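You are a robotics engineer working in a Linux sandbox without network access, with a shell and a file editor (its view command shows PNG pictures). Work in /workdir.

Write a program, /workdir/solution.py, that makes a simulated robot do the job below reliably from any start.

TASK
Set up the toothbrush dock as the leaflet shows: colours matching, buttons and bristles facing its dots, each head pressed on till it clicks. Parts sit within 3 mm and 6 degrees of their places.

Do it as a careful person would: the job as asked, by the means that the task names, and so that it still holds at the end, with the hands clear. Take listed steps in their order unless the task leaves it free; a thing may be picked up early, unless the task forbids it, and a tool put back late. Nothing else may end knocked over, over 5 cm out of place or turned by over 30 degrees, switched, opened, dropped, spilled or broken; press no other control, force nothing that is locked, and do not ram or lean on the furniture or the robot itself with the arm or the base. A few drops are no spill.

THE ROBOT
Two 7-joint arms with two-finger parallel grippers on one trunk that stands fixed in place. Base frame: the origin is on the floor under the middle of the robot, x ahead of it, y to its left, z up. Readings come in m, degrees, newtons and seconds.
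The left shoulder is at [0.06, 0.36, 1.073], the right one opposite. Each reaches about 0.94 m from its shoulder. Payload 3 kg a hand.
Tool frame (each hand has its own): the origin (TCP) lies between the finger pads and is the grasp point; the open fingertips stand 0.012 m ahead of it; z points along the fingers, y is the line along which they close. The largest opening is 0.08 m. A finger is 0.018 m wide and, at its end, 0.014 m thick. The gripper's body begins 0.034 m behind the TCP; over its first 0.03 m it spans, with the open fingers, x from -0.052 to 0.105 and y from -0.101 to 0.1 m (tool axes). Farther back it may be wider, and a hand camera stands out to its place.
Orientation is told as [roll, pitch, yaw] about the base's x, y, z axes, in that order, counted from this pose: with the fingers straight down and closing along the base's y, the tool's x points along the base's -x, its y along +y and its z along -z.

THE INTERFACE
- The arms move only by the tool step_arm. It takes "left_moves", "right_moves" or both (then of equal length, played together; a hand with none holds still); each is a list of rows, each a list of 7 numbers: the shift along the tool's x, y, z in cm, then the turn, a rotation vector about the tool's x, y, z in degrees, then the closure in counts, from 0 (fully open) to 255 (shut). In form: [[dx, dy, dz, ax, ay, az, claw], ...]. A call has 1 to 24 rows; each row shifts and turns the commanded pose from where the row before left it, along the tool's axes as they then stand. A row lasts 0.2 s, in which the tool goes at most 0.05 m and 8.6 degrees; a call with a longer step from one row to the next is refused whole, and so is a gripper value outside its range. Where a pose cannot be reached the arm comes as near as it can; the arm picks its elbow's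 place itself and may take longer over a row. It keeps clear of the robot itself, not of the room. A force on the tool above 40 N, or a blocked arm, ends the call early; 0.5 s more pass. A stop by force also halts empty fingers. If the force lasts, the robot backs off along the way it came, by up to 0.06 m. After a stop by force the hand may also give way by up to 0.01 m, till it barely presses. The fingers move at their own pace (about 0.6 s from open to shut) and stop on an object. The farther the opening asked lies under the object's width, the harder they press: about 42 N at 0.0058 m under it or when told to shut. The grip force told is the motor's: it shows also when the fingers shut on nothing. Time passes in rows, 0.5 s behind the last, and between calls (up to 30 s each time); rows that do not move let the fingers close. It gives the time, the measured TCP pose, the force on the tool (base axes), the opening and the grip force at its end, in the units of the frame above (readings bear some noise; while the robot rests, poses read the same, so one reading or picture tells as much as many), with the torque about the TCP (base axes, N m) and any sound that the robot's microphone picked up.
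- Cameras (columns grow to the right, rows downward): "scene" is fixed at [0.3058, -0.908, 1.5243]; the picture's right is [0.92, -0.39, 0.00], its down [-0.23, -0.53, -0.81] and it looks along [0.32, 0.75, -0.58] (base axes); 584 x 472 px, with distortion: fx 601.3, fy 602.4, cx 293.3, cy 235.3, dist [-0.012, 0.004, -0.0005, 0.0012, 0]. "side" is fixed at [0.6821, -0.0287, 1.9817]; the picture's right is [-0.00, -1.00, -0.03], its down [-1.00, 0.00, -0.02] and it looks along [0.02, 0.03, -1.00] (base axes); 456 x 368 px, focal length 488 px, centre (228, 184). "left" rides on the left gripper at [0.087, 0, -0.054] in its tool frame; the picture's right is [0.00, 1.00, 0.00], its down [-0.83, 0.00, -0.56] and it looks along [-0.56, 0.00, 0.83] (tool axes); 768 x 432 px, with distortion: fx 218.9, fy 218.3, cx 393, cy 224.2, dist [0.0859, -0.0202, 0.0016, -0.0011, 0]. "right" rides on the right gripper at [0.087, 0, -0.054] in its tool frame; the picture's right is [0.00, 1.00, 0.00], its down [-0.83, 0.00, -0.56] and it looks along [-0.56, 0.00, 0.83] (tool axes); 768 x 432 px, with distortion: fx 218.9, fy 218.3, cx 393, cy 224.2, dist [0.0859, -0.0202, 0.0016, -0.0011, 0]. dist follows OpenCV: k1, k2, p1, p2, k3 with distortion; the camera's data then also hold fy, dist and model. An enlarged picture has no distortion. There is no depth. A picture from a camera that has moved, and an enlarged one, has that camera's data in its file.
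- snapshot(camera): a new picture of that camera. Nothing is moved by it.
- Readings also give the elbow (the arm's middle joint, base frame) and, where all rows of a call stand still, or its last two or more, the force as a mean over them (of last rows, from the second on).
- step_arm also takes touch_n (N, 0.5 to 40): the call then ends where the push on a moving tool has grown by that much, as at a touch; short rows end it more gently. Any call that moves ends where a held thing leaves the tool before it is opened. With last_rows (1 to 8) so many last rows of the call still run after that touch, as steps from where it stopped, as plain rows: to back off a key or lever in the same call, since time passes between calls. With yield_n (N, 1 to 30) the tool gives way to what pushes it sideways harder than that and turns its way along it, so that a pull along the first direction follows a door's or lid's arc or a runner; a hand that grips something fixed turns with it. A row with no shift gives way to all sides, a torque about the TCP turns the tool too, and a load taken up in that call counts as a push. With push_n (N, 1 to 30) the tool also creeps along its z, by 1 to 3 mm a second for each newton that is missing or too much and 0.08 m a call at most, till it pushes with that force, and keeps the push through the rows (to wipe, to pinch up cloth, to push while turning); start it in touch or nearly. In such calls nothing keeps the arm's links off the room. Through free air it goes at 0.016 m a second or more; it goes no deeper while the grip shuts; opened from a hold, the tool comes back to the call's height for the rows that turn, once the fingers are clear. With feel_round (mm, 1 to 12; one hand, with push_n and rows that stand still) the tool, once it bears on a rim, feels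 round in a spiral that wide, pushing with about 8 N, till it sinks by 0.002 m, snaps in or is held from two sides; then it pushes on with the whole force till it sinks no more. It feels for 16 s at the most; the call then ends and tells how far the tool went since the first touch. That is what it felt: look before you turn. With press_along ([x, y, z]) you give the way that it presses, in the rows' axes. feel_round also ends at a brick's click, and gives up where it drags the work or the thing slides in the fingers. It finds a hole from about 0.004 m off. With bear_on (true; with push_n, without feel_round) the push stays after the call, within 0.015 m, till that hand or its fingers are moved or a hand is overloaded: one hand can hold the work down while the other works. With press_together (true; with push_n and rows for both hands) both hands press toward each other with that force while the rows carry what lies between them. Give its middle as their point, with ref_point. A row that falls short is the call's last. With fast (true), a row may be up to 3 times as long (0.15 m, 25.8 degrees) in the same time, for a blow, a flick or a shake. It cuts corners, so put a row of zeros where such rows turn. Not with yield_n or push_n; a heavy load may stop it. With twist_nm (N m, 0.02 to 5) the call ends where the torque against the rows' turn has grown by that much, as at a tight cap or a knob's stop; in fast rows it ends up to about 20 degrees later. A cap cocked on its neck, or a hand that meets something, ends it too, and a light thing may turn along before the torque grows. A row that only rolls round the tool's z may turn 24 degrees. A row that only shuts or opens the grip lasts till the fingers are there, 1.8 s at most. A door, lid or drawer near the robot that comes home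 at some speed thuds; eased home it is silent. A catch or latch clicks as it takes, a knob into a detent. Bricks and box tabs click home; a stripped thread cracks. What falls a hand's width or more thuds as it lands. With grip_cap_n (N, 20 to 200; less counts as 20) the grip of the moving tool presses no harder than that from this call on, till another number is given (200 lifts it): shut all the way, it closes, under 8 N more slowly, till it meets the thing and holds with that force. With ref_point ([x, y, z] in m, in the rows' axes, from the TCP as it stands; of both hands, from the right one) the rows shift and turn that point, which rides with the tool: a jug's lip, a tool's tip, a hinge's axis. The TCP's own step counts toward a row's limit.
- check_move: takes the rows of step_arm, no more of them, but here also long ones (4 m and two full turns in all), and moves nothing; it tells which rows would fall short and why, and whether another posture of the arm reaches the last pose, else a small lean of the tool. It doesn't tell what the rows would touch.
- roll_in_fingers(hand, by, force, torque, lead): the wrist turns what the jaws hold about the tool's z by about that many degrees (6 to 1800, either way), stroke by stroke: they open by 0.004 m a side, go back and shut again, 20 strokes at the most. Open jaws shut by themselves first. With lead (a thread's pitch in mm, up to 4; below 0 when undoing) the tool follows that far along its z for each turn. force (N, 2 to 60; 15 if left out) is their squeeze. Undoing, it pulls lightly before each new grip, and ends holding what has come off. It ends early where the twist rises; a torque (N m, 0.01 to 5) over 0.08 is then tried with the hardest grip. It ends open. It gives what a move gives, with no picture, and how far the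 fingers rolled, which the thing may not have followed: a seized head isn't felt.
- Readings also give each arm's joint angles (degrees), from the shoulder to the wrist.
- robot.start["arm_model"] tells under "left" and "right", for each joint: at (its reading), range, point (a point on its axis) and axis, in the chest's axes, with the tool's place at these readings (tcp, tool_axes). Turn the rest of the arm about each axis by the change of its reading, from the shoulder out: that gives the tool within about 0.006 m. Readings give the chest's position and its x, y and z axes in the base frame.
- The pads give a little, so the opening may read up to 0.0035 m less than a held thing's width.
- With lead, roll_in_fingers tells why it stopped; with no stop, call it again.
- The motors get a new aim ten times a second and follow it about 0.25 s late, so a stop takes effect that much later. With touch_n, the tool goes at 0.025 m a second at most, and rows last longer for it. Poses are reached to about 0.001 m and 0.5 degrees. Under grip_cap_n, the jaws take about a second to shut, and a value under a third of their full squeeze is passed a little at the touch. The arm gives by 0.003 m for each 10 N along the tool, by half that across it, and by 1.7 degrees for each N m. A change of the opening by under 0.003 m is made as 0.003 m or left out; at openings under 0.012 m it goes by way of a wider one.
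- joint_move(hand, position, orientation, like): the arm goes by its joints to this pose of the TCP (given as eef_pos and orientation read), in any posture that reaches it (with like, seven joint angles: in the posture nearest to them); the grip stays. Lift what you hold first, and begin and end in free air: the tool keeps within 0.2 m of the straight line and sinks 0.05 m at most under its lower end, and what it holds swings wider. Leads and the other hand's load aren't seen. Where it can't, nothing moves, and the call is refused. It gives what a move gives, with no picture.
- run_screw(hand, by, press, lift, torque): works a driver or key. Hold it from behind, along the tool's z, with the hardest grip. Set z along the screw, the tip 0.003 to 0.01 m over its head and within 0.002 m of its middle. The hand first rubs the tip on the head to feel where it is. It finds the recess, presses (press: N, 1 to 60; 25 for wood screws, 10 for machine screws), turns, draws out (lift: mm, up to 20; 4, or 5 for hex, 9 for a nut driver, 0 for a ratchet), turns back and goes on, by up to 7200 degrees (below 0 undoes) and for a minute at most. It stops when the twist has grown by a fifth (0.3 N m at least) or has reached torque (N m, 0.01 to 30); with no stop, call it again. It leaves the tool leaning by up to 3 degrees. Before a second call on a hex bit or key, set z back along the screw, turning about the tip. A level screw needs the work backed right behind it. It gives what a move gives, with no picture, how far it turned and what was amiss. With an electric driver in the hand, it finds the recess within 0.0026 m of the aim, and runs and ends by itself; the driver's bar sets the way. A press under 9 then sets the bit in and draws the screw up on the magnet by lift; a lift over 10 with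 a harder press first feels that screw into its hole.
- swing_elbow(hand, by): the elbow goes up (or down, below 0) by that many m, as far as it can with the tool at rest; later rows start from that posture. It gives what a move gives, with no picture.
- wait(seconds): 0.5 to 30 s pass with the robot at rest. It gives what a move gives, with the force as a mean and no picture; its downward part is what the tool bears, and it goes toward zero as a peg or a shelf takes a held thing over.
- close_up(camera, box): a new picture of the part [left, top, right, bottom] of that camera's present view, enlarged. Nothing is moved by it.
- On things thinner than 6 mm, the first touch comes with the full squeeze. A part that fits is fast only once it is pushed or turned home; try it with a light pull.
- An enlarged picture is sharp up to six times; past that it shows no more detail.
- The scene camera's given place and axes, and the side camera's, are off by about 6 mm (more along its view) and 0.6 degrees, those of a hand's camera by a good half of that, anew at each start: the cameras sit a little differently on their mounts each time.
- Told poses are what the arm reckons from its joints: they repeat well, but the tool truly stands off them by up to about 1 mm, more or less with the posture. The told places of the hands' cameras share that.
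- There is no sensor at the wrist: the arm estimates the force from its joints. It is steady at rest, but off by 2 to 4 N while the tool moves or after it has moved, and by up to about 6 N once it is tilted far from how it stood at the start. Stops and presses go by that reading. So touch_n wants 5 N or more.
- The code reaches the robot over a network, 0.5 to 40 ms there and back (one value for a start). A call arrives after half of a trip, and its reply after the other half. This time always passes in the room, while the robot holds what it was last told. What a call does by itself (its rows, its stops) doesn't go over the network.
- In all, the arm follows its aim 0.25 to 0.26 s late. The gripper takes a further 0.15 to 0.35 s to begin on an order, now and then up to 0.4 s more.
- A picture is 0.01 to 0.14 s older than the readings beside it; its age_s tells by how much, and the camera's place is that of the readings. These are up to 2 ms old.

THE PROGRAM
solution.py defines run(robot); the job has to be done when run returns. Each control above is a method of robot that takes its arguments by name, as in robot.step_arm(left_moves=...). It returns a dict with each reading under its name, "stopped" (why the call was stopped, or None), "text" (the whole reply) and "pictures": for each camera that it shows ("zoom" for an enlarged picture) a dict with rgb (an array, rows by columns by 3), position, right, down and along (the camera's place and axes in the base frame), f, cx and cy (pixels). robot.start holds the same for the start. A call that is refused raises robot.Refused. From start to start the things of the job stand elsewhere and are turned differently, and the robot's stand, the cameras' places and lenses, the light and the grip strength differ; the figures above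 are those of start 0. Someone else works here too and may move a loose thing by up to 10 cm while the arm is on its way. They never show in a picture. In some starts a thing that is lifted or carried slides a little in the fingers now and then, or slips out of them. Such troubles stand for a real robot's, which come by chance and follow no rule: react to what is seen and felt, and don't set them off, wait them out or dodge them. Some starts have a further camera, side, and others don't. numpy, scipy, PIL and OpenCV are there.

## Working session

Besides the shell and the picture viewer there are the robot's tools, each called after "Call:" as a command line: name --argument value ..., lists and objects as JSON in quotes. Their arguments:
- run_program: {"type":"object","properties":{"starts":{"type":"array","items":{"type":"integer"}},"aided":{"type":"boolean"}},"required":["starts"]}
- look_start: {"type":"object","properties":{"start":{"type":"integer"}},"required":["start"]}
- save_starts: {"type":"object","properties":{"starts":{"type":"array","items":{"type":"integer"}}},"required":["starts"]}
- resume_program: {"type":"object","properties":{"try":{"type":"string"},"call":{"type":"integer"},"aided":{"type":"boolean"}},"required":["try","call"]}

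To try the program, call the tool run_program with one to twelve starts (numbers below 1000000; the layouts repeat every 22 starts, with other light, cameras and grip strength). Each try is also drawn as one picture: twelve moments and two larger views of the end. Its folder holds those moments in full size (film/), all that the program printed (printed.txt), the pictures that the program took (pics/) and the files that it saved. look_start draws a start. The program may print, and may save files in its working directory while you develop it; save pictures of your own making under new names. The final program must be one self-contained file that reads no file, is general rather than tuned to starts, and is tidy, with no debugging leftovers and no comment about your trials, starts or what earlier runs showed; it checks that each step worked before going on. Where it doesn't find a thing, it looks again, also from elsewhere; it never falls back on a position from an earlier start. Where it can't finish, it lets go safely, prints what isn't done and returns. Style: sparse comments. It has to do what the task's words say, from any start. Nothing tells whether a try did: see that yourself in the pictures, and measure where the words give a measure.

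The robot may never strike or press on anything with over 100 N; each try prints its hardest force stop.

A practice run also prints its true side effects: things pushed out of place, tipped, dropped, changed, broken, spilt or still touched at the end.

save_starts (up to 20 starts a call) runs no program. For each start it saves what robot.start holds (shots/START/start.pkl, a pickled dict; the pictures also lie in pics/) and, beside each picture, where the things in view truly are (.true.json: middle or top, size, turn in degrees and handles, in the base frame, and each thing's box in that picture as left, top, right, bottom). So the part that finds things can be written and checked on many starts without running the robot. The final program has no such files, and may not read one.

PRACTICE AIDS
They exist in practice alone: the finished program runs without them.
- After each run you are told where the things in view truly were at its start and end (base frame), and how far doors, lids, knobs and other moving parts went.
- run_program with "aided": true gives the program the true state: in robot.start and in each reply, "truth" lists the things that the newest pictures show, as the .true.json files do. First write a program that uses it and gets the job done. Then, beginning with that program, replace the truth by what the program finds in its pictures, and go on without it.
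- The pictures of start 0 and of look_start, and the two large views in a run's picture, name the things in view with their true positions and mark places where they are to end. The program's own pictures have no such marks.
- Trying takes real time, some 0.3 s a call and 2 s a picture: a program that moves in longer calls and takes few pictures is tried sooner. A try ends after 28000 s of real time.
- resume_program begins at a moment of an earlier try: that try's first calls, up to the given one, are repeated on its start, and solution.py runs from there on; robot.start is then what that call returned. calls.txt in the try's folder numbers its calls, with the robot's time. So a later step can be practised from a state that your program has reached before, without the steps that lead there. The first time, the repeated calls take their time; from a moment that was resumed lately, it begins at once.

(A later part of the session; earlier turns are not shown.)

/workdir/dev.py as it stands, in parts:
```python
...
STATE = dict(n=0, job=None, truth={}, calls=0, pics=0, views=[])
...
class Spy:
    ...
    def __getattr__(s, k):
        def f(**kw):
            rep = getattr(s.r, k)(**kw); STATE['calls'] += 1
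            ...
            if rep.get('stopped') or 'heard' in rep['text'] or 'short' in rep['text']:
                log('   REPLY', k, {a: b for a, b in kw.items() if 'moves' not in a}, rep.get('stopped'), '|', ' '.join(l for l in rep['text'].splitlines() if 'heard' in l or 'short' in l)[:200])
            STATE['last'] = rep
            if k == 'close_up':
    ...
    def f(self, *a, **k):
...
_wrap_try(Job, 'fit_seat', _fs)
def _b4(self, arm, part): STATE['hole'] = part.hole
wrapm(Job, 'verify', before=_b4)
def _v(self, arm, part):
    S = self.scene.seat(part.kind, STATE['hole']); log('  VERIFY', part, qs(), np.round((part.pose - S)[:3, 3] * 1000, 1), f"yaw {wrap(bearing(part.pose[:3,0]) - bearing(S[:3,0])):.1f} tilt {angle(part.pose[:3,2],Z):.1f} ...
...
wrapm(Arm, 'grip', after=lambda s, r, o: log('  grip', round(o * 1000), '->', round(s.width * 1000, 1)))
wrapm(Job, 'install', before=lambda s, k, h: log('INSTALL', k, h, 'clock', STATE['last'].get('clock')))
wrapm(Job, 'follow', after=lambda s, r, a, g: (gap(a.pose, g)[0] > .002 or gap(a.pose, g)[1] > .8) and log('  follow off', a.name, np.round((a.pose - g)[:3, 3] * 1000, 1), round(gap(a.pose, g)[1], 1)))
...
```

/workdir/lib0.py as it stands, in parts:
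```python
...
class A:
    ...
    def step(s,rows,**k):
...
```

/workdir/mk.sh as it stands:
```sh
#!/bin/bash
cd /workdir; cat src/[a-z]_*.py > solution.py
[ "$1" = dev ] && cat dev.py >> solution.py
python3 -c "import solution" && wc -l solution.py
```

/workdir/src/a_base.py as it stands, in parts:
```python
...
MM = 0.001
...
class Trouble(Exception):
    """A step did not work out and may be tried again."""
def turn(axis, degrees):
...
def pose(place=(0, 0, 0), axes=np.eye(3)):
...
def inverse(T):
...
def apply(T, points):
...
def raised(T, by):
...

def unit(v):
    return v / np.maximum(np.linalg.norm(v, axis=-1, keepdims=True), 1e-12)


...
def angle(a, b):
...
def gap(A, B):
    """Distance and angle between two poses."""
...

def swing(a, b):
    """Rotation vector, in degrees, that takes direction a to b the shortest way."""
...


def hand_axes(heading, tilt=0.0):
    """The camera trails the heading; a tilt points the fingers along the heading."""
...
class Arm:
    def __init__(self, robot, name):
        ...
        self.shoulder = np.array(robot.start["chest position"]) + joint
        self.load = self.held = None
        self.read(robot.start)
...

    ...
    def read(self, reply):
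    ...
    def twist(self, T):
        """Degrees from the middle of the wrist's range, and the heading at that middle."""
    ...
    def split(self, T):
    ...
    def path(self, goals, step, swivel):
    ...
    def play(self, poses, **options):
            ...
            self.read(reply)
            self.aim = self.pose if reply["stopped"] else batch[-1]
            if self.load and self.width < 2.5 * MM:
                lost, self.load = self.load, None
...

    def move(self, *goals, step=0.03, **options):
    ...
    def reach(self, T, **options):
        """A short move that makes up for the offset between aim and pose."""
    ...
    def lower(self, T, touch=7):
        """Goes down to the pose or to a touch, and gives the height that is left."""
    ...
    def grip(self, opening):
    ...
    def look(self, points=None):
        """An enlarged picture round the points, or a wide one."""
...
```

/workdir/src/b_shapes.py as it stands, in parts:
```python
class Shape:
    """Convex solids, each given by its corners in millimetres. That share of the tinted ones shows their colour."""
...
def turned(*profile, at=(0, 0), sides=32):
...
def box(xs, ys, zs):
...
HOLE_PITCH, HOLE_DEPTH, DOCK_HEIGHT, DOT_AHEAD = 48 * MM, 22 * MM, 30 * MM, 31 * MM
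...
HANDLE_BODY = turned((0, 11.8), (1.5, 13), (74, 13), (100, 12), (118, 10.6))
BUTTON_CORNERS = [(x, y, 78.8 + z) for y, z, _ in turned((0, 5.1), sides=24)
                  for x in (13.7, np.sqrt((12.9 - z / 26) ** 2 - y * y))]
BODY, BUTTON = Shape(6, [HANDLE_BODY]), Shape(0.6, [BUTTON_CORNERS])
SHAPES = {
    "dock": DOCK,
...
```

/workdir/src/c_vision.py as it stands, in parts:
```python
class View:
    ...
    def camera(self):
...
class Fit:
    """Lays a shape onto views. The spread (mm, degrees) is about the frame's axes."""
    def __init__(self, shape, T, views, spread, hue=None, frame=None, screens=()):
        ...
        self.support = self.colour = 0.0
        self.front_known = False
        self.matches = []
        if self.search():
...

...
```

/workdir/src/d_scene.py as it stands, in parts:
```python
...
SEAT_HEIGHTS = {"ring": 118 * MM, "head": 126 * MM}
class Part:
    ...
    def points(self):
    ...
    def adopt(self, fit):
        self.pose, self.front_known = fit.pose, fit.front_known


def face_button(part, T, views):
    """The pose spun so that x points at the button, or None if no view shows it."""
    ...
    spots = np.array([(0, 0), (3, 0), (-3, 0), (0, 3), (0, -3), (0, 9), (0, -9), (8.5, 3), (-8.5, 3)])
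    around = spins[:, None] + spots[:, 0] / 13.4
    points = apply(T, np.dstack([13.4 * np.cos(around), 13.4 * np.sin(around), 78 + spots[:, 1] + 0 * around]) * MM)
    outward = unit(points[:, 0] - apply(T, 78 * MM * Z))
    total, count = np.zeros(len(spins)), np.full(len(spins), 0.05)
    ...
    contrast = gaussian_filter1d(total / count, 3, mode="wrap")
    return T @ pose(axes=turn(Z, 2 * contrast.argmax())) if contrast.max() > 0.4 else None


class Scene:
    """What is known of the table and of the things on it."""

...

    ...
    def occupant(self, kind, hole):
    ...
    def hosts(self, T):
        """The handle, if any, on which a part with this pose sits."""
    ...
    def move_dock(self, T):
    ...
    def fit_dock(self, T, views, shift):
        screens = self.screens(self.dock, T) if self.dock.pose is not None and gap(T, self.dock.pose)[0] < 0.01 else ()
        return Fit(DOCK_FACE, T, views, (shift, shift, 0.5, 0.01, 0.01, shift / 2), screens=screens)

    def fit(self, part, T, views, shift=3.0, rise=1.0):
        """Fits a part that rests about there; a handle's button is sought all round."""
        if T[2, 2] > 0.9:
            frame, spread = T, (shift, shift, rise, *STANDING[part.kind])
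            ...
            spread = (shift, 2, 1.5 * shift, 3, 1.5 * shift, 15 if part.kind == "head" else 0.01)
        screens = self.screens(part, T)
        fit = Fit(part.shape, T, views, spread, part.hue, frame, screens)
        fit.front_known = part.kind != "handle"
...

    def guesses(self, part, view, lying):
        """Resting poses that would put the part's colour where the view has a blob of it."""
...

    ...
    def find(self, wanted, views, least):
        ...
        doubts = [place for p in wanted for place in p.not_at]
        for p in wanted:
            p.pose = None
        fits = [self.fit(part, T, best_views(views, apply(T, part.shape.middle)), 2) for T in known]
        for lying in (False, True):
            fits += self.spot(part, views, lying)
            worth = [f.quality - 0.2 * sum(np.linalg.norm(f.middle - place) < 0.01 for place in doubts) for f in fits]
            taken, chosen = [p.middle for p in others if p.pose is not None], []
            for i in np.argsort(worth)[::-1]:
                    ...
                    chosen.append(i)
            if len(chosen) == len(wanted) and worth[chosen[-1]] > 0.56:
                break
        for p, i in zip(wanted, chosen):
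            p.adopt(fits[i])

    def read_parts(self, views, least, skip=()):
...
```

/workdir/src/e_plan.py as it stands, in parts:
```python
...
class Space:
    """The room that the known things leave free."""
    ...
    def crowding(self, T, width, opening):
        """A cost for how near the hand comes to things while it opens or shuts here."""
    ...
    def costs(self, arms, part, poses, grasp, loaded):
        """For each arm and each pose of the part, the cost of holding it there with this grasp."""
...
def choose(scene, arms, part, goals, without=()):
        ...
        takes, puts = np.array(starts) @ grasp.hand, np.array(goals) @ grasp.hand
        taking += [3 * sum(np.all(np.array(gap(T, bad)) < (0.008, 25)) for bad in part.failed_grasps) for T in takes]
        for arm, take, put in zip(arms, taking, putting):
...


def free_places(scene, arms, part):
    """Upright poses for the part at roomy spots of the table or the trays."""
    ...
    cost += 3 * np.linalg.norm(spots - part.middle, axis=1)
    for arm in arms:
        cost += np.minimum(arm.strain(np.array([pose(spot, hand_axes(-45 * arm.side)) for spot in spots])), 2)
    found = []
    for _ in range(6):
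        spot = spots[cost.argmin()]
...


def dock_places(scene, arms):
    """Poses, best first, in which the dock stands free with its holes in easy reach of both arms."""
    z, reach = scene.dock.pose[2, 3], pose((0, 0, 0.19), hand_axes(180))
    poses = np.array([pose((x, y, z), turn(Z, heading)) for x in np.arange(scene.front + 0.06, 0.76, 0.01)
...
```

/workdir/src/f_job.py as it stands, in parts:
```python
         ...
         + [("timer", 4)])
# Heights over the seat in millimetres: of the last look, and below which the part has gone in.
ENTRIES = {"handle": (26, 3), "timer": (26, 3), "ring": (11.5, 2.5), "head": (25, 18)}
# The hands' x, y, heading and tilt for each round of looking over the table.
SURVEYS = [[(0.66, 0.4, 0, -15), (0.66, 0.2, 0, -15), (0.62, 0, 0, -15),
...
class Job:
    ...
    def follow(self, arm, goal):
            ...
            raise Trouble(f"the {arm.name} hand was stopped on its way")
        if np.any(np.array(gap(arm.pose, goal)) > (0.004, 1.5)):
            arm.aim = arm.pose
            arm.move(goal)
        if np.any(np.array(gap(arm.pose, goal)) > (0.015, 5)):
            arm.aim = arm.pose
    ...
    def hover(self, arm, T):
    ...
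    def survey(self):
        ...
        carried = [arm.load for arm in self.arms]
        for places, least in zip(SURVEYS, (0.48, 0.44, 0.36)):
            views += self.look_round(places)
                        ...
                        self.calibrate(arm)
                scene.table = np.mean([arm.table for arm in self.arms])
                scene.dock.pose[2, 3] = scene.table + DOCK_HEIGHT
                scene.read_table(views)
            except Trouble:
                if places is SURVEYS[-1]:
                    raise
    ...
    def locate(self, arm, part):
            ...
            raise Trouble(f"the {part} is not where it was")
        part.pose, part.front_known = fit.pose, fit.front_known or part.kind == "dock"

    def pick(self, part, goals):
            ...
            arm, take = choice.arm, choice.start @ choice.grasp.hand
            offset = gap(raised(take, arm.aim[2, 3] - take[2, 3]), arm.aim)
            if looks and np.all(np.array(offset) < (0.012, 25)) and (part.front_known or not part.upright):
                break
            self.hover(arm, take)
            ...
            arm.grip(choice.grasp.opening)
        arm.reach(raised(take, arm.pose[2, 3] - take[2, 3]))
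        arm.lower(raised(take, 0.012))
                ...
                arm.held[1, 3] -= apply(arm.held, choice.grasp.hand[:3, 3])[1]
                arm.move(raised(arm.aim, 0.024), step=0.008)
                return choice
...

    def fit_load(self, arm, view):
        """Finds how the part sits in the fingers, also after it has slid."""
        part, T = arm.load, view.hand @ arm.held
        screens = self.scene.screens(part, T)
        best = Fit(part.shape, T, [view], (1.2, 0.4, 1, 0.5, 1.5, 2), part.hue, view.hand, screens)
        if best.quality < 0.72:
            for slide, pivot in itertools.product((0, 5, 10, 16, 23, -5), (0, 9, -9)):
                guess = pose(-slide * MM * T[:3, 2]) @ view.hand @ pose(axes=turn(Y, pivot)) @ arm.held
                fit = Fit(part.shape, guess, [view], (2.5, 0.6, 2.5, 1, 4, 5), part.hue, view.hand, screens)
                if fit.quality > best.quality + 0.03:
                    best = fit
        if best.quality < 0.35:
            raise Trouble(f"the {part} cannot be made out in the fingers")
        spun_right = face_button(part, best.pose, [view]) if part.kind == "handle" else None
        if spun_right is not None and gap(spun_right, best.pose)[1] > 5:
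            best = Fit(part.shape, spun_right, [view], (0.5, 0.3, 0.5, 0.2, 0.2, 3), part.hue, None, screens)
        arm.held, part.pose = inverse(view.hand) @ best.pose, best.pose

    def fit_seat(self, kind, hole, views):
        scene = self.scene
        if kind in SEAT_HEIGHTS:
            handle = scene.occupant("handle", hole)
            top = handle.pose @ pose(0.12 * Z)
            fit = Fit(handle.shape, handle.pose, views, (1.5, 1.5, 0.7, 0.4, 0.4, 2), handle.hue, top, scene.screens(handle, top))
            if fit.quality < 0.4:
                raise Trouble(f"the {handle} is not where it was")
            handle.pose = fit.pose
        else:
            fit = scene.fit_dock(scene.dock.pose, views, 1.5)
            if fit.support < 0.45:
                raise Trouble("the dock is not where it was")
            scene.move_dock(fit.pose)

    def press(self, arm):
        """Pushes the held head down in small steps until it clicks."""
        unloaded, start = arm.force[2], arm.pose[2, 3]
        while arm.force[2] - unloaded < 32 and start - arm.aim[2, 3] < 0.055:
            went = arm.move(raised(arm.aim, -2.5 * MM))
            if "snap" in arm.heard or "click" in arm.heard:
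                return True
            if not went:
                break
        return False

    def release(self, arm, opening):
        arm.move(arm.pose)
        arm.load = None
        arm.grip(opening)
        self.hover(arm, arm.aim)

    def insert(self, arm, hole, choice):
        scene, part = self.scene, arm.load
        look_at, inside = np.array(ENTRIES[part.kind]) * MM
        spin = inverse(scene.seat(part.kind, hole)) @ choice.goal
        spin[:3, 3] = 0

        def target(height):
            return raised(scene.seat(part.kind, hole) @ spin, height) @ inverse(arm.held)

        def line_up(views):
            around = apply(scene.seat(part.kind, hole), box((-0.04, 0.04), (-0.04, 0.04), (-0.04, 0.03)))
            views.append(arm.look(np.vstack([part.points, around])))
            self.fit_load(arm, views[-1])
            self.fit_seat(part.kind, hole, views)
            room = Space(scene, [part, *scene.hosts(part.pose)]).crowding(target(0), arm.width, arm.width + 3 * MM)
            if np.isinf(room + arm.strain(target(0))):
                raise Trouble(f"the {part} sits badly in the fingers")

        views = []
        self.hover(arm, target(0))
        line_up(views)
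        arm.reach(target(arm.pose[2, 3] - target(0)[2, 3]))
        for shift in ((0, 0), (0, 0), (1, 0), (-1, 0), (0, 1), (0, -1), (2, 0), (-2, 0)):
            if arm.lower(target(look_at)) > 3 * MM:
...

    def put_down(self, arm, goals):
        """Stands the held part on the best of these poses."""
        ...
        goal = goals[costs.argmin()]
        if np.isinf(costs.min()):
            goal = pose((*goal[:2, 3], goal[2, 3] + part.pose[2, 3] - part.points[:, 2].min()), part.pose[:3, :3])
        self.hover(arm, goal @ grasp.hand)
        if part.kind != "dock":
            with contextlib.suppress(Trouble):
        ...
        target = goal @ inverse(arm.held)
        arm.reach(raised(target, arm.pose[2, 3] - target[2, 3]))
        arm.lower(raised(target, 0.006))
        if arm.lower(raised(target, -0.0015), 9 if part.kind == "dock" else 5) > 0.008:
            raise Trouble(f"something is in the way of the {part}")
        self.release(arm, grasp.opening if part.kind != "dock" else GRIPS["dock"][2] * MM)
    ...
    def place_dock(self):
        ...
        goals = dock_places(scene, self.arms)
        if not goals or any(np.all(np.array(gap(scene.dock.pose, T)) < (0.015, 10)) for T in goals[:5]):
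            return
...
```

View /workdir/pics/m.png

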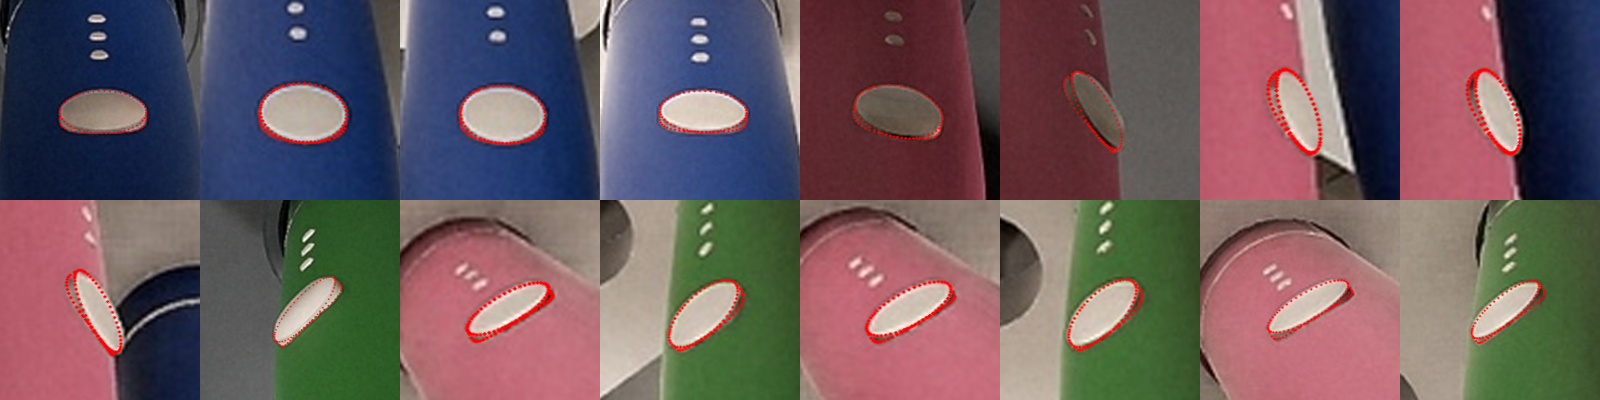

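```bash
cd /workdir; python3 - <<'E'
def edit(p,*pairs):
    s=open(p).read()
    for a,b in pairs:
        if isinstance(a,tuple):
            i=s.index(a[0]);j=s.index(a[1],i) if a[1] else len(s);s=s[:i]+b+s[j:]
        else:
            assert a in s,(p,a);s=s.replace(a,b)
    open(p,'w').write(s)
open('ed.py','w').write('''def edit(p,*pairs):
    s=open(p).read()
    for a,b in pairs:
        if isinstance(a,tuple):
            i=s.index(a[0]);j=s.index(a[1],i) if a[1] else len(s);s=s[:i]+b+s[j:]
        else:
            assert a in s,(p,a);s=s.replace(a,b)
    open(p,'w').write(s)
''')
edit('src/b_shapes.py',(("BUTTON_CORNERS = ","SHAPES = {"),'''BODY = Shape(6, [HANDLE_BODY])
BUTTON = Shape(0.6, [[(x, y, 79.6 + z) for y, z, _ in turned((0, 5.05), sides=24)
                      for x in (13 - 0.06 * z, np.sqrt((12.95 - z / 26) ** 2 - y * y))]])
'''))
edit('src/a_base.py',
('''            self.aim = self.pose if reply["stopped"] else batch[-1]
''','''            passed = self.path([self.aim, *batch], 0.2 * MM, 1) if reply["stopped"] else batch[-1:]
            self.aim = min(passed, key=lambda T: np.dot(gap(T, self.pose), (1, MM)))
'''),
("self.load = self.held = None","self.load = self.held = self.gripped = None"))
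edit('src/d_scene.py',
('''        self.pose, self.front_known = fit.pose, fit.front_known
''','''        stayed = self.pose is not None and near(self.pose, fit.pose, 0.005, 10)
        self.pose, self.front_known = fit.pose, fit.front_known or (stayed and self.front_known)
'''),
('''    return T @ pose(axes=turn(Z, 2 * contrast.argmax())) if contrast.max() > 0.4 else None
''','''    peaks = np.flatnonzero((contrast > 0.3) & (contrast == maximum_filter1d(contrast, 15, mode="wrap")))
    guesses = [T @ pose(axes=turn(Z, 2 * peak)) for peak in peaks]
    fits = [Fit(BUTTON, S, views, (0.01, 0.01, 0.5, 0.01, 0.01, 6), screens=[(BODY, S)]) for S in guesses]
    best = max(fits, key=lambda fit: fit.support, default=None)
    return best.start @ pose(axes=turn(Z, best.step[5])) if best and best.support > 0.62 else None
'''),
("13.4 * np.cos(around), 13.4 * np.sin(around), 78 + spots","13 * np.cos(around), 13 * np.sin(around), 79.6 + spots"),
("spots[:, 0] / 13.4","spots[:, 0] / 13"),("apply(T, 78 * MM * Z)","apply(T, 79.6 * MM * Z)"),
("(shift, shift, 0.5, 0.01, 0.01, shift / 2)","(shift, shift, 0.01, 0.01, 0.01, shift / 2)"),
("gap(T, self.dock.pose)[0] < 0.01 else","near(T, self.dock.pose, 0.01, 10) else"),
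(('''        screens = self.screens(part, T)
        fit = Fit(''',"    def guesses"),'''        return with_front(part, Fit(part.shape, T, views, spread, part.hue, frame, self.screens(part, T)))

'''),
('''class Scene:
''','''def with_front(part, fit):
    """Notes whether the fit tells the part's front, which for a handle takes its button."""
    facing = face_button(part, fit.pose, fit.views) if part.kind == "handle" and fit.quality > 0.3 else None
    if facing is not None:
        fit.start = fit.start @ inverse(fit.pose) @ facing
    fit.front_known = part.kind != "handle" or facing is not None
    return fit


class Scene:
'''),
('''        """Fits a part that rests about there; a handle's button is sought all round."""
''','''        """Fits a part that rests about there."""
'''),
('''        for p in wanted:
            p.pose = None
''','''        earlier = [p.pose for p in wanted]
        for p in wanted:
            p.pose = None
'''),
("            worth = [f.quality - 0.2 * sum(np.linalg.norm(f.middle - place) < 0.01 for place in doubts) for f in fits]\n",
"""            worth = [f.quality + 0.04 * f.front_known + 0.03 * (i < len(known))
                     - 0.2 * sum(np.linalg.norm(f.middle - place) < 0.01 for place in doubts) for i, f in enumerate(fits)]
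"""),
("worth[chosen[-1]] > 0.56","worth[chosen[-1]] > 0.6"),
('''        for p, i in zip(wanted, chosen):
            p.adopt(fits[i])
''','''        for p, T, i in zip(wanted, earlier, chosen):
            p.pose = T
            p.adopt(fits[i])
'''))
edit('src/a_base.py',('''def swing(a, b):''','''def near(A, B, metres, degrees):
    distance, turned_by = gap(A, B)
    return distance < metres and turned_by < degrees


def swing(a, b):'''))
edit('src/e_plan.py',
("np.all(np.array(gap(T, bad)) < (0.008, 25))","near(T, bad, 0.008, 25)"),
("z, reach = scene.dock.pose[2, 3], ","z, reach = scene.table + DOCK_HEIGHT, "),
("(0.48, 0.44, 0.36)","(0.48, 0.44, 0.36)") if 0 else ("def free_places(scene, arms, part):","def free_places(scene, arms, part):"),
("""    for arm in arms:
        cost += np.minimum(arm.strain(np.array([pose(spot, hand_axes(-45 * arm.side)) for spot in spots])), 2)
""","""    for arm in arms:
        strain = arm.strain(np.array([pose(spot, hand_axes(-45 * arm.side)) for spot in spots]))
        cost += strain if arm.load else np.minimum(strain, 2)
"""))
edit('src/f_job.py',
("np.any(np.array(gap(arm.pose, goal)) > (0.004, 1.5))","not near(arm.pose, goal, 0.004, 1.5)"),
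("np.any(np.array(gap(arm.pose, goal)) > (0.015, 5))","not near(arm.pose, goal, 0.015, 5)"),
("np.all(np.array(gap(scene.dock.pose, T)) < (0.015, 10))","near(scene.dock.pose, T, 0.015, 10)"),
("(0.48, 0.44, 0.36)","(0.52, 0.48, 0.4)"),
('''# Heights over the seat in millimetres: of the last look, and below which the part has gone in.
ENTRIES = {"handle": (26, 3), "timer": (26, 3), "ring": (11.5, 2.5), "head": (25, 18)}
''','''# Heights over the seat in millimetres: of the rim, of a free way in, and below which the part counts as in.
ENTRIES = {"handle": (22, 0, 3), "timer": (22, 0, 3), "ring": (8, 0, 2.5), "head": (21, 12, 18)}
IN_HAND = {"handle": (1, 0.4, 0.6, 0.5, 1, 0.3), "timer": (1, 0.4, 0.6, 0.5, 1, 0.3),
           "ring": (1, 0.4, 0.1, 0.2, 0.2, 0.2), "head": (1, 0.4, 0.6, 0.7, 1.5, 3)}
'''),
('''                scene.table = np.mean([arm.table for arm in self.arms])
''','''                scene.table = np.mean([arm.table for arm in self.arms])
                for arm in self.arms:
                    arm.mount[:3] += (arm.table - scene.table) * arm.camera[2, :3]
                    arm.table = scene.table
'''),
('''        part.pose, part.front_known = fit.pose, fit.front_known or part.kind == "dock"
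''','''        part.adopt(fit)
'''),
('''            offset = gap(raised(take, arm.aim[2, 3] - take[2, 3]), arm.aim)
            if looks and np.all(np.array(offset) < (0.012, 25)) and (part.front_known or not part.upright):
''','''            if looks and near(level_with(take, arm.aim), arm.aim, 0.012, 25) and (part.front_known or not part.upright):
'''),
("arm.reach(raised(take, arm.pose[2, 3] - take[2, 3]))","arm.reach(level_with(take, arm.pose))"),
("arm.reach(raised(target, arm.pose[2, 3] - target[2, 3]))","arm.reach(level_with(target, arm.pose))"),
('''                arm.move(raised(arm.aim, 0.024)''','''                arm.gripped = arm.held
                arm.move(raised(arm.aim, 0.024)'''),
(("    def fit_load","    def press"),'''    def fit_load(self, arm, view):
        """Finds how the part sits in the fingers, also after it has slid."""
        part, T = arm.load, view.hand @ arm.gripped
        screens = self.scene.screens(part, T)
        best = Fit(part.shape, T, [view], IN_HAND[part.kind], part.hue, view.hand, screens)
        if best.quality < 0.7:
            guesses = [pose(-slide * MM * T[:3, 2]) @ view.hand @ pose(axes=turn(Y, pivot)) @ arm.gripped
                       for slide in (0, 5, 10, 16, 23, -5) for pivot in (0, 9, -9)]
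            fits = [Fit(part.shape, S, [view], (2.5, 0.6, 2.5, 1, 4, 5), part.hue, view.hand, screens) for S in guesses]
            slid = max(fits, key=lambda fit: fit.quality)
            if slid.quality > best.quality + 0.13:
                best, arm.gripped = slid, inverse(view.hand) @ slid.pose
        if best.quality < 0.35:
            raise Trouble(f"the {part} cannot be made out in the fingers")
        part.pose = with_front(part, best).pose
        arm.held = inverse(view.hand) @ part.pose

    def fit_seat(self, kind, hole, view):
        scene = self.scene
        if kind in SEAT_HEIGHTS:
            handle = scene.occupant("handle", hole)
            screens = scene.screens(handle, handle.pose)
            fit = Fit(handle.shape, handle.pose, [view], (1.5, 1.5, 0.01, 0.01, 0.01, 0.01), handle.hue, None, screens)
            if fit.quality < 0.4:
                raise Trouble(f"the {handle} is not where it was")
            handle.pose = fit.pose
        else:
            fit = scene.fit_dock(scene.dock.pose, [view], 1.5)
            if fit.support < 0.45:
                raise Trouble("the dock is not where it was")
            scene.move_dock(fit.pose)

    def look_at_seat(self, arm, part, hole):
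        wide, deep = (0.012, 0.025) if part.kind in SEAT_HEIGHTS else (0.04, 0)
        around = apply(self.scene.seat(part.kind, hole), box((-wide, wide), (-wide, wide), (-deep, 0.025)))
        return arm.look(np.vstack([part.points, around]))

'''),
(("    def press","    def put_down"),'''    def press(self, arm):
        """Pushes the held head down in small steps until it clicks."""
        unloaded, start, clicked = arm.force[2], arm.pose[2, 3], False
        while not clicked and arm.force[2] - unloaded < 32 and start - arm.aim[2, 3] < 0.055:
            went = arm.move(raised(arm.aim, -2.5 * MM))
            clicked = "snap" in arm.heard or "click" in arm.heard
            if not went:
                break
        arm.move(level_with(arm.aim, arm.pose))
        return clicked

    def release(self, arm, opening):
        arm.load = None
        arm.grip(opening)
        self.hover(arm, arm.aim)

    def insert(self, arm, hole, choice):
        scene, part = self.scene, arm.load
        rim, free, inside = np.array(ENTRIES[part.kind]) * MM
        spin = pose(axes=scene.seat(part.kind, hole)[:3, :3].T @ choice.goal[:3, :3])

        def target(height):
            return raised(scene.seat(part.kind, hole) @ spin, height) @ inverse(arm.held)

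        def line_up():
            view = self.look_at_seat(arm, part, hole)
            self.fit_load(arm, view)
            self.fit_seat(part.kind, hole, view)
            room = Space(scene, [part, *scene.hosts(part.pose)]).crowding(target(0), arm.width, arm.width + 3 * MM)
            if np.isinf(room + arm.strain(target(0))):
                raise Trouble(f"the {part} sits badly in the fingers")

        self.hover(arm, target(0))
        line_up()
        arm.reach(level_with(target(0), arm.pose))
        for shift in ((0, 0), (0, 0), (1, 0), (-1, 0), (0, 1), (0, -1), (2, 0), (-2, 0)):
            if arm.lower(target(rim + 5 * MM)) > 3 * MM:
                raise Trouble(f"the {part} met something on its way down")
            line_up()
            aside = pose(np.r_[1.2 * MM * arm.pose[:2, :2] @ shift, 0])
            arm.reach(aside @ target(rim + 3 * MM))
            height = free + arm.lower(aside @ target(free), 6)
            if height < inside and (part.kind != "head" or self.press(arm)):
                break
            if abs(height - rim) < 4 * MM:
                # A touch on the rim tells the part's true height in the fingers.
                arm.gripped = arm.held = inverse(arm.pose) @ raised(part.pose, rim - height)
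            arm.move(raised(arm.aim, max(target(rim + 6 * MM)[2, 3] - arm.pose[2, 3], 0)), step=0.006)
        else:
            raise Trouble(f"the {part} does not go in")
        self.release(arm, choice.grasp.opening)
        self.verify(arm, part, hole)

    def verify(self, arm, part, hole):
        """Looks whether a part that was let go sits as it should."""
        scene = self.scene
        part.pose = scene.seat(part.kind, hole)
        for _ in range(2):
            view = self.look_at_seat(arm, part, hole)
            self.fit_seat(part.kind, hole, view)
            seat = scene.seat(part.kind, hole)
            seated, high = (scene.fit(part, raised(seat, up), [view], 0.7, 1) for up in (0, 8 * MM))
            fit = high if high.quality > seated.quality + 0.08 else seated
            if fit.front_known:
                break
            self.hover(arm, seat @ pose(0.15 * Z, hand_axes(180)))
        part.pose, part.front_known = fit.pose, fit.front_known
        facing = part.kind != "handle" or (fit.front_known and angle(fit.pose[:3, 0], seat[:3, 0]) < 3.5)
        if fit.quality < 0.35 or gap(fit.pose, seat)[0] > 2.8 * MM or not facing:
            raise Trouble(f"the {part} does not sit right")
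        part.hole, part.pose = hole, pose((*fit.pose[:2, 3], seat[2, 3]), seat[:3, :3])

'''),
('''        if np.isinf(costs.min()):
            goal = pose((*goal[:2, 3], goal[2, 3] + part.pose[2, 3] - part.points[:, 2].min()), part.pose[:3, :3])
''','''        if np.isinf(costs.min()):
            level = pose(goal[:3, 3], hand_axes(arm.twist(goal)[1])) @ arm.held
            goal = raised(level, goal[2, 3] - apply(level, part.shape.cloud)[:, 2].min())
'''),
('''        arm.lower(raised(target, 0.006))
        if arm.lower(raised(target, -0.0015), 9 if part.kind == "dock" else 5) > 0.008:
''','''        if arm.lower(raised(target, -0.001), 15 if part.kind == "dock" else 5) > 0.008:
'''))
edit('src/a_base.py',('''def unit(v):''','''def level_with(T, other):
    return raised(T, other[2, 3] - T[2, 3])


def unit(v):'''))
edit('src/c_vision.py',("        self.front_known = False\n","        self.front_known = True\n"))
edit('dev.py',("def _b4(self, arm, part): STATE['hole'] = part.hole","def _b4(self, arm, part, hole): STATE['hole'] = hole"),("def _v(self, arm, part):","def _v(self, arm, part, hole):"),("STATE['last'].get('clock')","STATE['last'].get('time') or STATE['last'].get('clock')"),
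("rep.get('stopped'), '|'","(rep.get('stopped') or '').replace('the force on the tool changed by as much as was asked', 'TOUCH').split('; the commanded')[0], '|'"))
E
./mk.sh dev; (python3 t6.py 0 1 2 3 4 5 > /tmp/a.txt & python3 t6.py 8 9 13 15 17 19 > /tmp/b.txt; wait); cat /tmp/a.txt /tmp/b.txt | sed "s/\['blue.*orange'\]//"
```

```text
1507 solution.py
0 dock [-0.2  1.1 -0.  -0.2]  front 0.564 wall 0.938 fix 2 fit 13 t 8.9 26.7 
1 dock [0.8 0.4 0.  0.4]  front 0.514 wall 0.880 fix 2 fit 13 t 7.5 21.3 
2 dock [-0.4 -0.3 -0.  -0.2]  front 0.564 wall 0.921 fix 2 fit 13 t 7.8 23.4 
3 dock [-0.2 -1.1  0.   0.1]  front 0.514 wall 0.879 fix 2 fit 13 t 8.8 23.9 
4 dock [ 0.9 -0.5 -0.   0.1]  front 0.564 wall 0.919 fix 2 fit 13 t 8.3 21.9 
5 dock [-0.8  0.5 -0.   0.2]  front 0.564 wall 0.916 fix 2 fit 13 t 8.5 24.3 
8 dock [ 0.1  0.4 -0.  -0.3]  front 0.514 wall 0.867 fix 2 fit 13 t 8.0 40.3  head [ 3.5  0.4 -2.3 -4. ] True head [ 3.   1.2 -2.2  8.9] True head [ 2.1  2.7 -1.9 16.7] True
9 dock [-1.   0.2 -0.  -0.3]  front 0.514 wall 0.897 fix 2 fit 13 t 9.3 24.8 
13 dock [-1.5  1.3 -0.  -0.5]  front 0.564 wall 0.918 fix 1 fit 13 t 8.0 25.7  orange ring [-3.2  3.8  1.  68. ] True head [-3.7  1.6 -2.2 27.8] True head [-3.1  1.  -2.1 14. ] True
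15 dock [-0.3  0.4 -0.   0. ]  front 0.564 wall 0.909 fix 2 fit 13 t 6.6 20.7  head [-0.1 -1.  -0.8 15.4] True
17 dock [ 0.3 -0.  -0.   0.2]  front 0.564 wall 0.934 fix 1 fit 13 t 9.3 22.9 
19 dock [-1.1 -0.7 -0.  -0.2]  front 0.562 wall 0.906 fix 2 fit 13 t 8.2 14.4 
```

```bash
cd /workdir && ls && wc -l src/* dev.py && cat mk.sh lg.sh && cat src/a_base.py
```

```text
cal0.py
data.py
dev.py
e1.py
e2.py
e3.py
ed.py
lg.sh
lib0.py
log.txt
m1.py
mk.sh
mont.py
mounts.pkl
off.py
pics
runs
shots
solution.py
src
src_old
start0
t1.py
t10.py
t2.py
t3.py
t4.py
t5.py
t6.py
t7.py
t8.py
t9.py
th.txt
tune.py
vis0.py
  214 src/a_base.py
  119 src/b_shapes.py
  252 src/c_vision.py
  270 src/d_scene.py
  176 src/e_plan.py
  370 src/f_job.py
  106 dev.py
 1507 total
#!/bin/bash
cd /workdir; cat src/[a-z]_*.py > solution.py
[ "$1" = dev ] && cat dev.py >> solution.py
python3 -c "import solution" && wc -l solution.py
#!/bin/bash
# lg.sh run from to
grep -v "^\[[0-9]*\]     [a-z]* \(handle\|ring\)\|^\[[0-9]*\]     \(head\|timer\)\|truth.*\(tray\|tub\)\|follow off" runs/$1/log.txt | awk -F'[][]' -v a=${2:-0} -v b=${3:-99999} '$2>=a && $2<=b' | cut -c1-${4:-170}
"""Sets up the toothbrush dock: handles, marker rings, brush heads, then the sand timer.

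Poses are 4x4 matrices in metres. A part's frame has its origin in the foot, z along
its axis and x towards its button or bristles. The dock's frame lies in the mouth of
the middle hole, with x towards the dots and y towards the timer's hole.
"""
import collections
import contextlib
import itertools

import cv2
import numpy as np
from scipy.ndimage import gaussian_filter1d, maximum_filter1d
from scipy.optimize import least_squares
from scipy.spatial import ConvexHull, cKDTree
from scipy.spatial.transform import Rotation

MM = 0.001
X, Y, Z = np.eye(3)
FINGERS_DOWN = np.diag([-1.0, 1.0, -1.0])
CAMERA_PLACE = np.array([0.087, 0.0, -0.054])


class Trouble(Exception):
    """A step did not work out and may be tried again."""


def turn(axis, degrees):
    return cv2.Rodrigues(np.radians(degrees) * np.asarray(axis, float))[0]


def pose(place=(0, 0, 0), axes=np.eye(3)):
    T = np.eye(4)
    T[:3, :3], T[:3, 3] = axes, place
    return T


def inverse(T):
    return pose(-T[:3, 3] @ T[:3, :3], T[:3, :3].T)


def apply(T, points):
    return np.asarray(points) @ T[:3, :3].T + T[:3, 3]


def raised(T, by):
    return pose(by * Z) @ T


def level_with(T, other):
    return raised(T, other[2, 3] - T[2, 3])


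def unit(v):
    return v / np.maximum(np.linalg.norm(v, axis=-1, keepdims=True), 1e-12)


def wrap(degrees):
    return (degrees + 180) % 360 - 180


def bearing(v):
    return float(np.degrees(np.arctan2(v[1], v[0])))


def angle(a, b):
    return float(np.degrees(np.arccos(np.clip(unit(a) @ unit(b), -1, 1))))


def gap(A, B):
    """Distance and angle between two poses."""
    cosine = (np.trace(A[:3, :3].T @ B[:3, :3]) - 1) / 2
    return np.linalg.norm(A[:3, 3] - B[:3, 3]), float(np.degrees(np.arccos(np.clip(cosine, -1, 1))))


def near(A, B, metres, degrees):
    distance, turned_by = gap(A, B)
    return distance < metres and turned_by < degrees


def swing(a, b):
    """Rotation vector, in degrees, that takes direction a to b the shortest way."""
    return unit(np.cross(a, b)) * angle(a, b)


def hand_axes(heading, tilt=0.0):
    """The camera trails the heading; a tilt points the fingers along the heading."""
    return turn(Z, heading) @ turn(Y, -tilt) @ FINGERS_DOWN


def told_camera(picture):
    u, _, vt = np.linalg.svd(np.array([picture[k] for k in ("right", "down", "along")]).T)
    return pose(picture["position"], u @ vt)


class Arm:
    def __init__(self, robot, name):
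        self.robot, self.name = robot, name
        self.side = 1 if name == "left" else -1
        joint = robot.start["arm_model"][name]["point"][0]
        self.shoulder = np.array(robot.start["chest position"]) + joint
        self.load = self.held = self.gripped = None
        self.read(robot.start)
        self.aim, self.opening = self.pose, self.width
        self.lens = robot.snapshot(camera=name)["pictures"][name]
        self.camera = inverse(self.pose) @ told_camera(self.lens)
        self.mount, self.gains = np.zeros(6), np.ones(3, np.float32)
        self.rest = pose((0.48, 0.4 * self.side, 1.08), hand_axes(0))
        self.table = None

    @property
    def body(self):
        """Points of the hand and of what it holds, in the tool's frame."""
        return HAND.cloud if self.load is None else np.vstack([HAND.cloud, apply(self.held, self.load.shape.cloud)])

    def read(self, reply):
        told = Rotation.from_euler("xyz", reply[self.name + "_orientation"], degrees=True)
        self.pose = pose(reply[self.name + "_eef_pos"], told.as_matrix() @ FINGERS_DOWN)
        self.width = reply[self.name + "_grip_width"]
        self.force = np.array(reply[self.name + "_force"])
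        self.heard = " ".join(line for line in reply["text"].splitlines() if "heard" in line)
        if self.load:
            self.load.pose = self.pose @ self.held

    def twist(self, T):
        """Degrees from the middle of the wrist's range, and the heading at that middle."""
        R, away = T[..., :3, :3] @ FINGERS_DOWN, T[..., :3, 3] - self.shoulder
        heading = np.degrees(np.arctan2(R[..., 1, 0] - R[..., 0, 1], R[..., 0, 0] + R[..., 1, 1]))
        middle = np.degrees(np.arctan2(away[..., 1], away[..., 0])) - 45 * self.side
        return wrap(heading - middle), middle

    def wrist(self, T):
        along, flange = T[..., :3, 2], T[..., :3, 3] - 0.207 * T[..., :3, 2]
        back = self.shoulder - flange
        return flange + 0.088 * unit(back - along * (back * along).sum(-1, keepdims=True))

    def forearm(self, T):
        wrist = self.wrist(T)
        return wrist + np.outer([0, 0.05, 0.1, 0.15, 0.2], unit(self.shoulder + 0.1 * Z - wrist))

    def strain(self, T):
        """A cost that grows towards the limits of the arm and is endless beyond them."""
        stretch, twist = np.linalg.norm(self.wrist(T) - self.shoulder, axis=-1), np.abs(self.twist(T)[0])
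        cost = (np.maximum(stretch - 0.67, 0) / 0.03) ** 2 + (np.maximum(twist - 135, 0) / 18) ** 2
        return np.where((stretch > 0.715) | (twist > 160), np.inf, cost)

    def split(self, T):
        return np.r_[T[:3, 3], swing(-Z, T[:3, 2]), sum(self.twist(T))]

    def between(self, A, B, step, swivel):
        a, b = self.split(A), self.split(B)
        degrees = np.linalg.norm(b[3:6] - a[3:6]) + abs(b[6] - a[6])
        n = max(1, int(np.ceil(max(np.linalg.norm(b[:3] - a[:3]) / step, degrees / swivel))))
        return [pose(q[:3], turn(q[3:6], 1) @ hand_axes(q[6])) for q in np.linspace(a, b, n + 1)[1:]]

    def path(self, goals, step, swivel):
        return [T for A, B in zip(goals, goals[1:]) for T in self.between(A, B, step, swivel)]

    def rows(self, poses):
        claw = int(np.clip(round(255 * (1 - self.opening / 0.08)), 0, 255))
        steps = [inverse(A) @ B for A, B in zip([self.aim] + poses, poses)]
        return [[*(100 * D[:3, 3]).tolist(), *Rotation.from_matrix(D[:3, :3]).as_rotvec(degrees=True).tolist(), claw]
                for D in steps]

    def play(self, poses, **options):
        """Runs the poses as rows; tells whether they all ran."""
        for i in range(0, len(poses), 24):
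            batch = poses[i:i + 24]
            reply = self.robot.step_arm(**{self.name + "_moves": self.rows(batch)}, **options)
            self.read(reply)
            passed = self.path([self.aim, *batch], 0.2 * MM, 1) if reply["stopped"] else batch[-1:]
            self.aim = min(passed, key=lambda T: np.dot(gap(T, self.pose), (1, MM)))
            if self.load and self.width < 2.5 * MM:
                lost, self.load = self.load, None
                raise Trouble(f"the {lost} slipped out")
            if reply["stopped"]:
                return False
        return True

    def move(self, *goals, step=0.03, **options):
        poses = self.path([self.aim, *goals], step, 7.5)
        return self.play(poses + poses[-1:], **options)

    def reach(self, T, **options):
        """A short move that makes up for the offset between aim and pose."""
        return self.move(T @ inverse(self.pose) @ self.aim, **options)

    def lower(self, T, touch=7):
        """Goes down to the pose or to a touch, and gives the height that is left."""
        for _ in range(4):
            before = self.pose[2, 3]
            if self.reach(T, step=0.006, touch_n=touch) or before - self.pose[2, 3] < 1.5 * MM:
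                break
        return self.pose[2, 3] - T[2, 3]

    def grip(self, opening):
        self.opening = opening
        self.play([self.aim])

    def look(self, points=None):
        """An enlarged picture round the points, or a wide one."""
        lens = self.lens
        size = np.array(lens["rgb"].shape[1::-1])
        middle, half = size * [0.51, 0.47], size / 3
        if points is not None:
            local = apply(inverse(self.pose @ self.camera), points)
            local[:, 2] = np.maximum(local[:, 2], 0.6 * np.linalg.norm(local[:, :2], axis=1))
            matrix = np.array([[lens["f"], 0, lens["cx"]], [0, lens.get("fy", lens["f"]), lens["cy"]], [0, 0, 1]])
            pixels = cv2.projectPoints(local, np.zeros(3), np.zeros(3), matrix, np.array(lens.get("dist", np.zeros(5))))[0]
            low, high = pixels.min((0, 1)), pixels.max((0, 1))
            middle, half = (low + high) / 2, np.clip((high - low) / 2 + 9, size / 14, size / 2)
        middle = np.clip(middle, half, size - half)
        frame = [int(v) for v in (*(middle - half), *(middle + half))]
        return View(self, self.robot.close_up(camera=self.name, box=frame)["pictures"]["zoom"])
```

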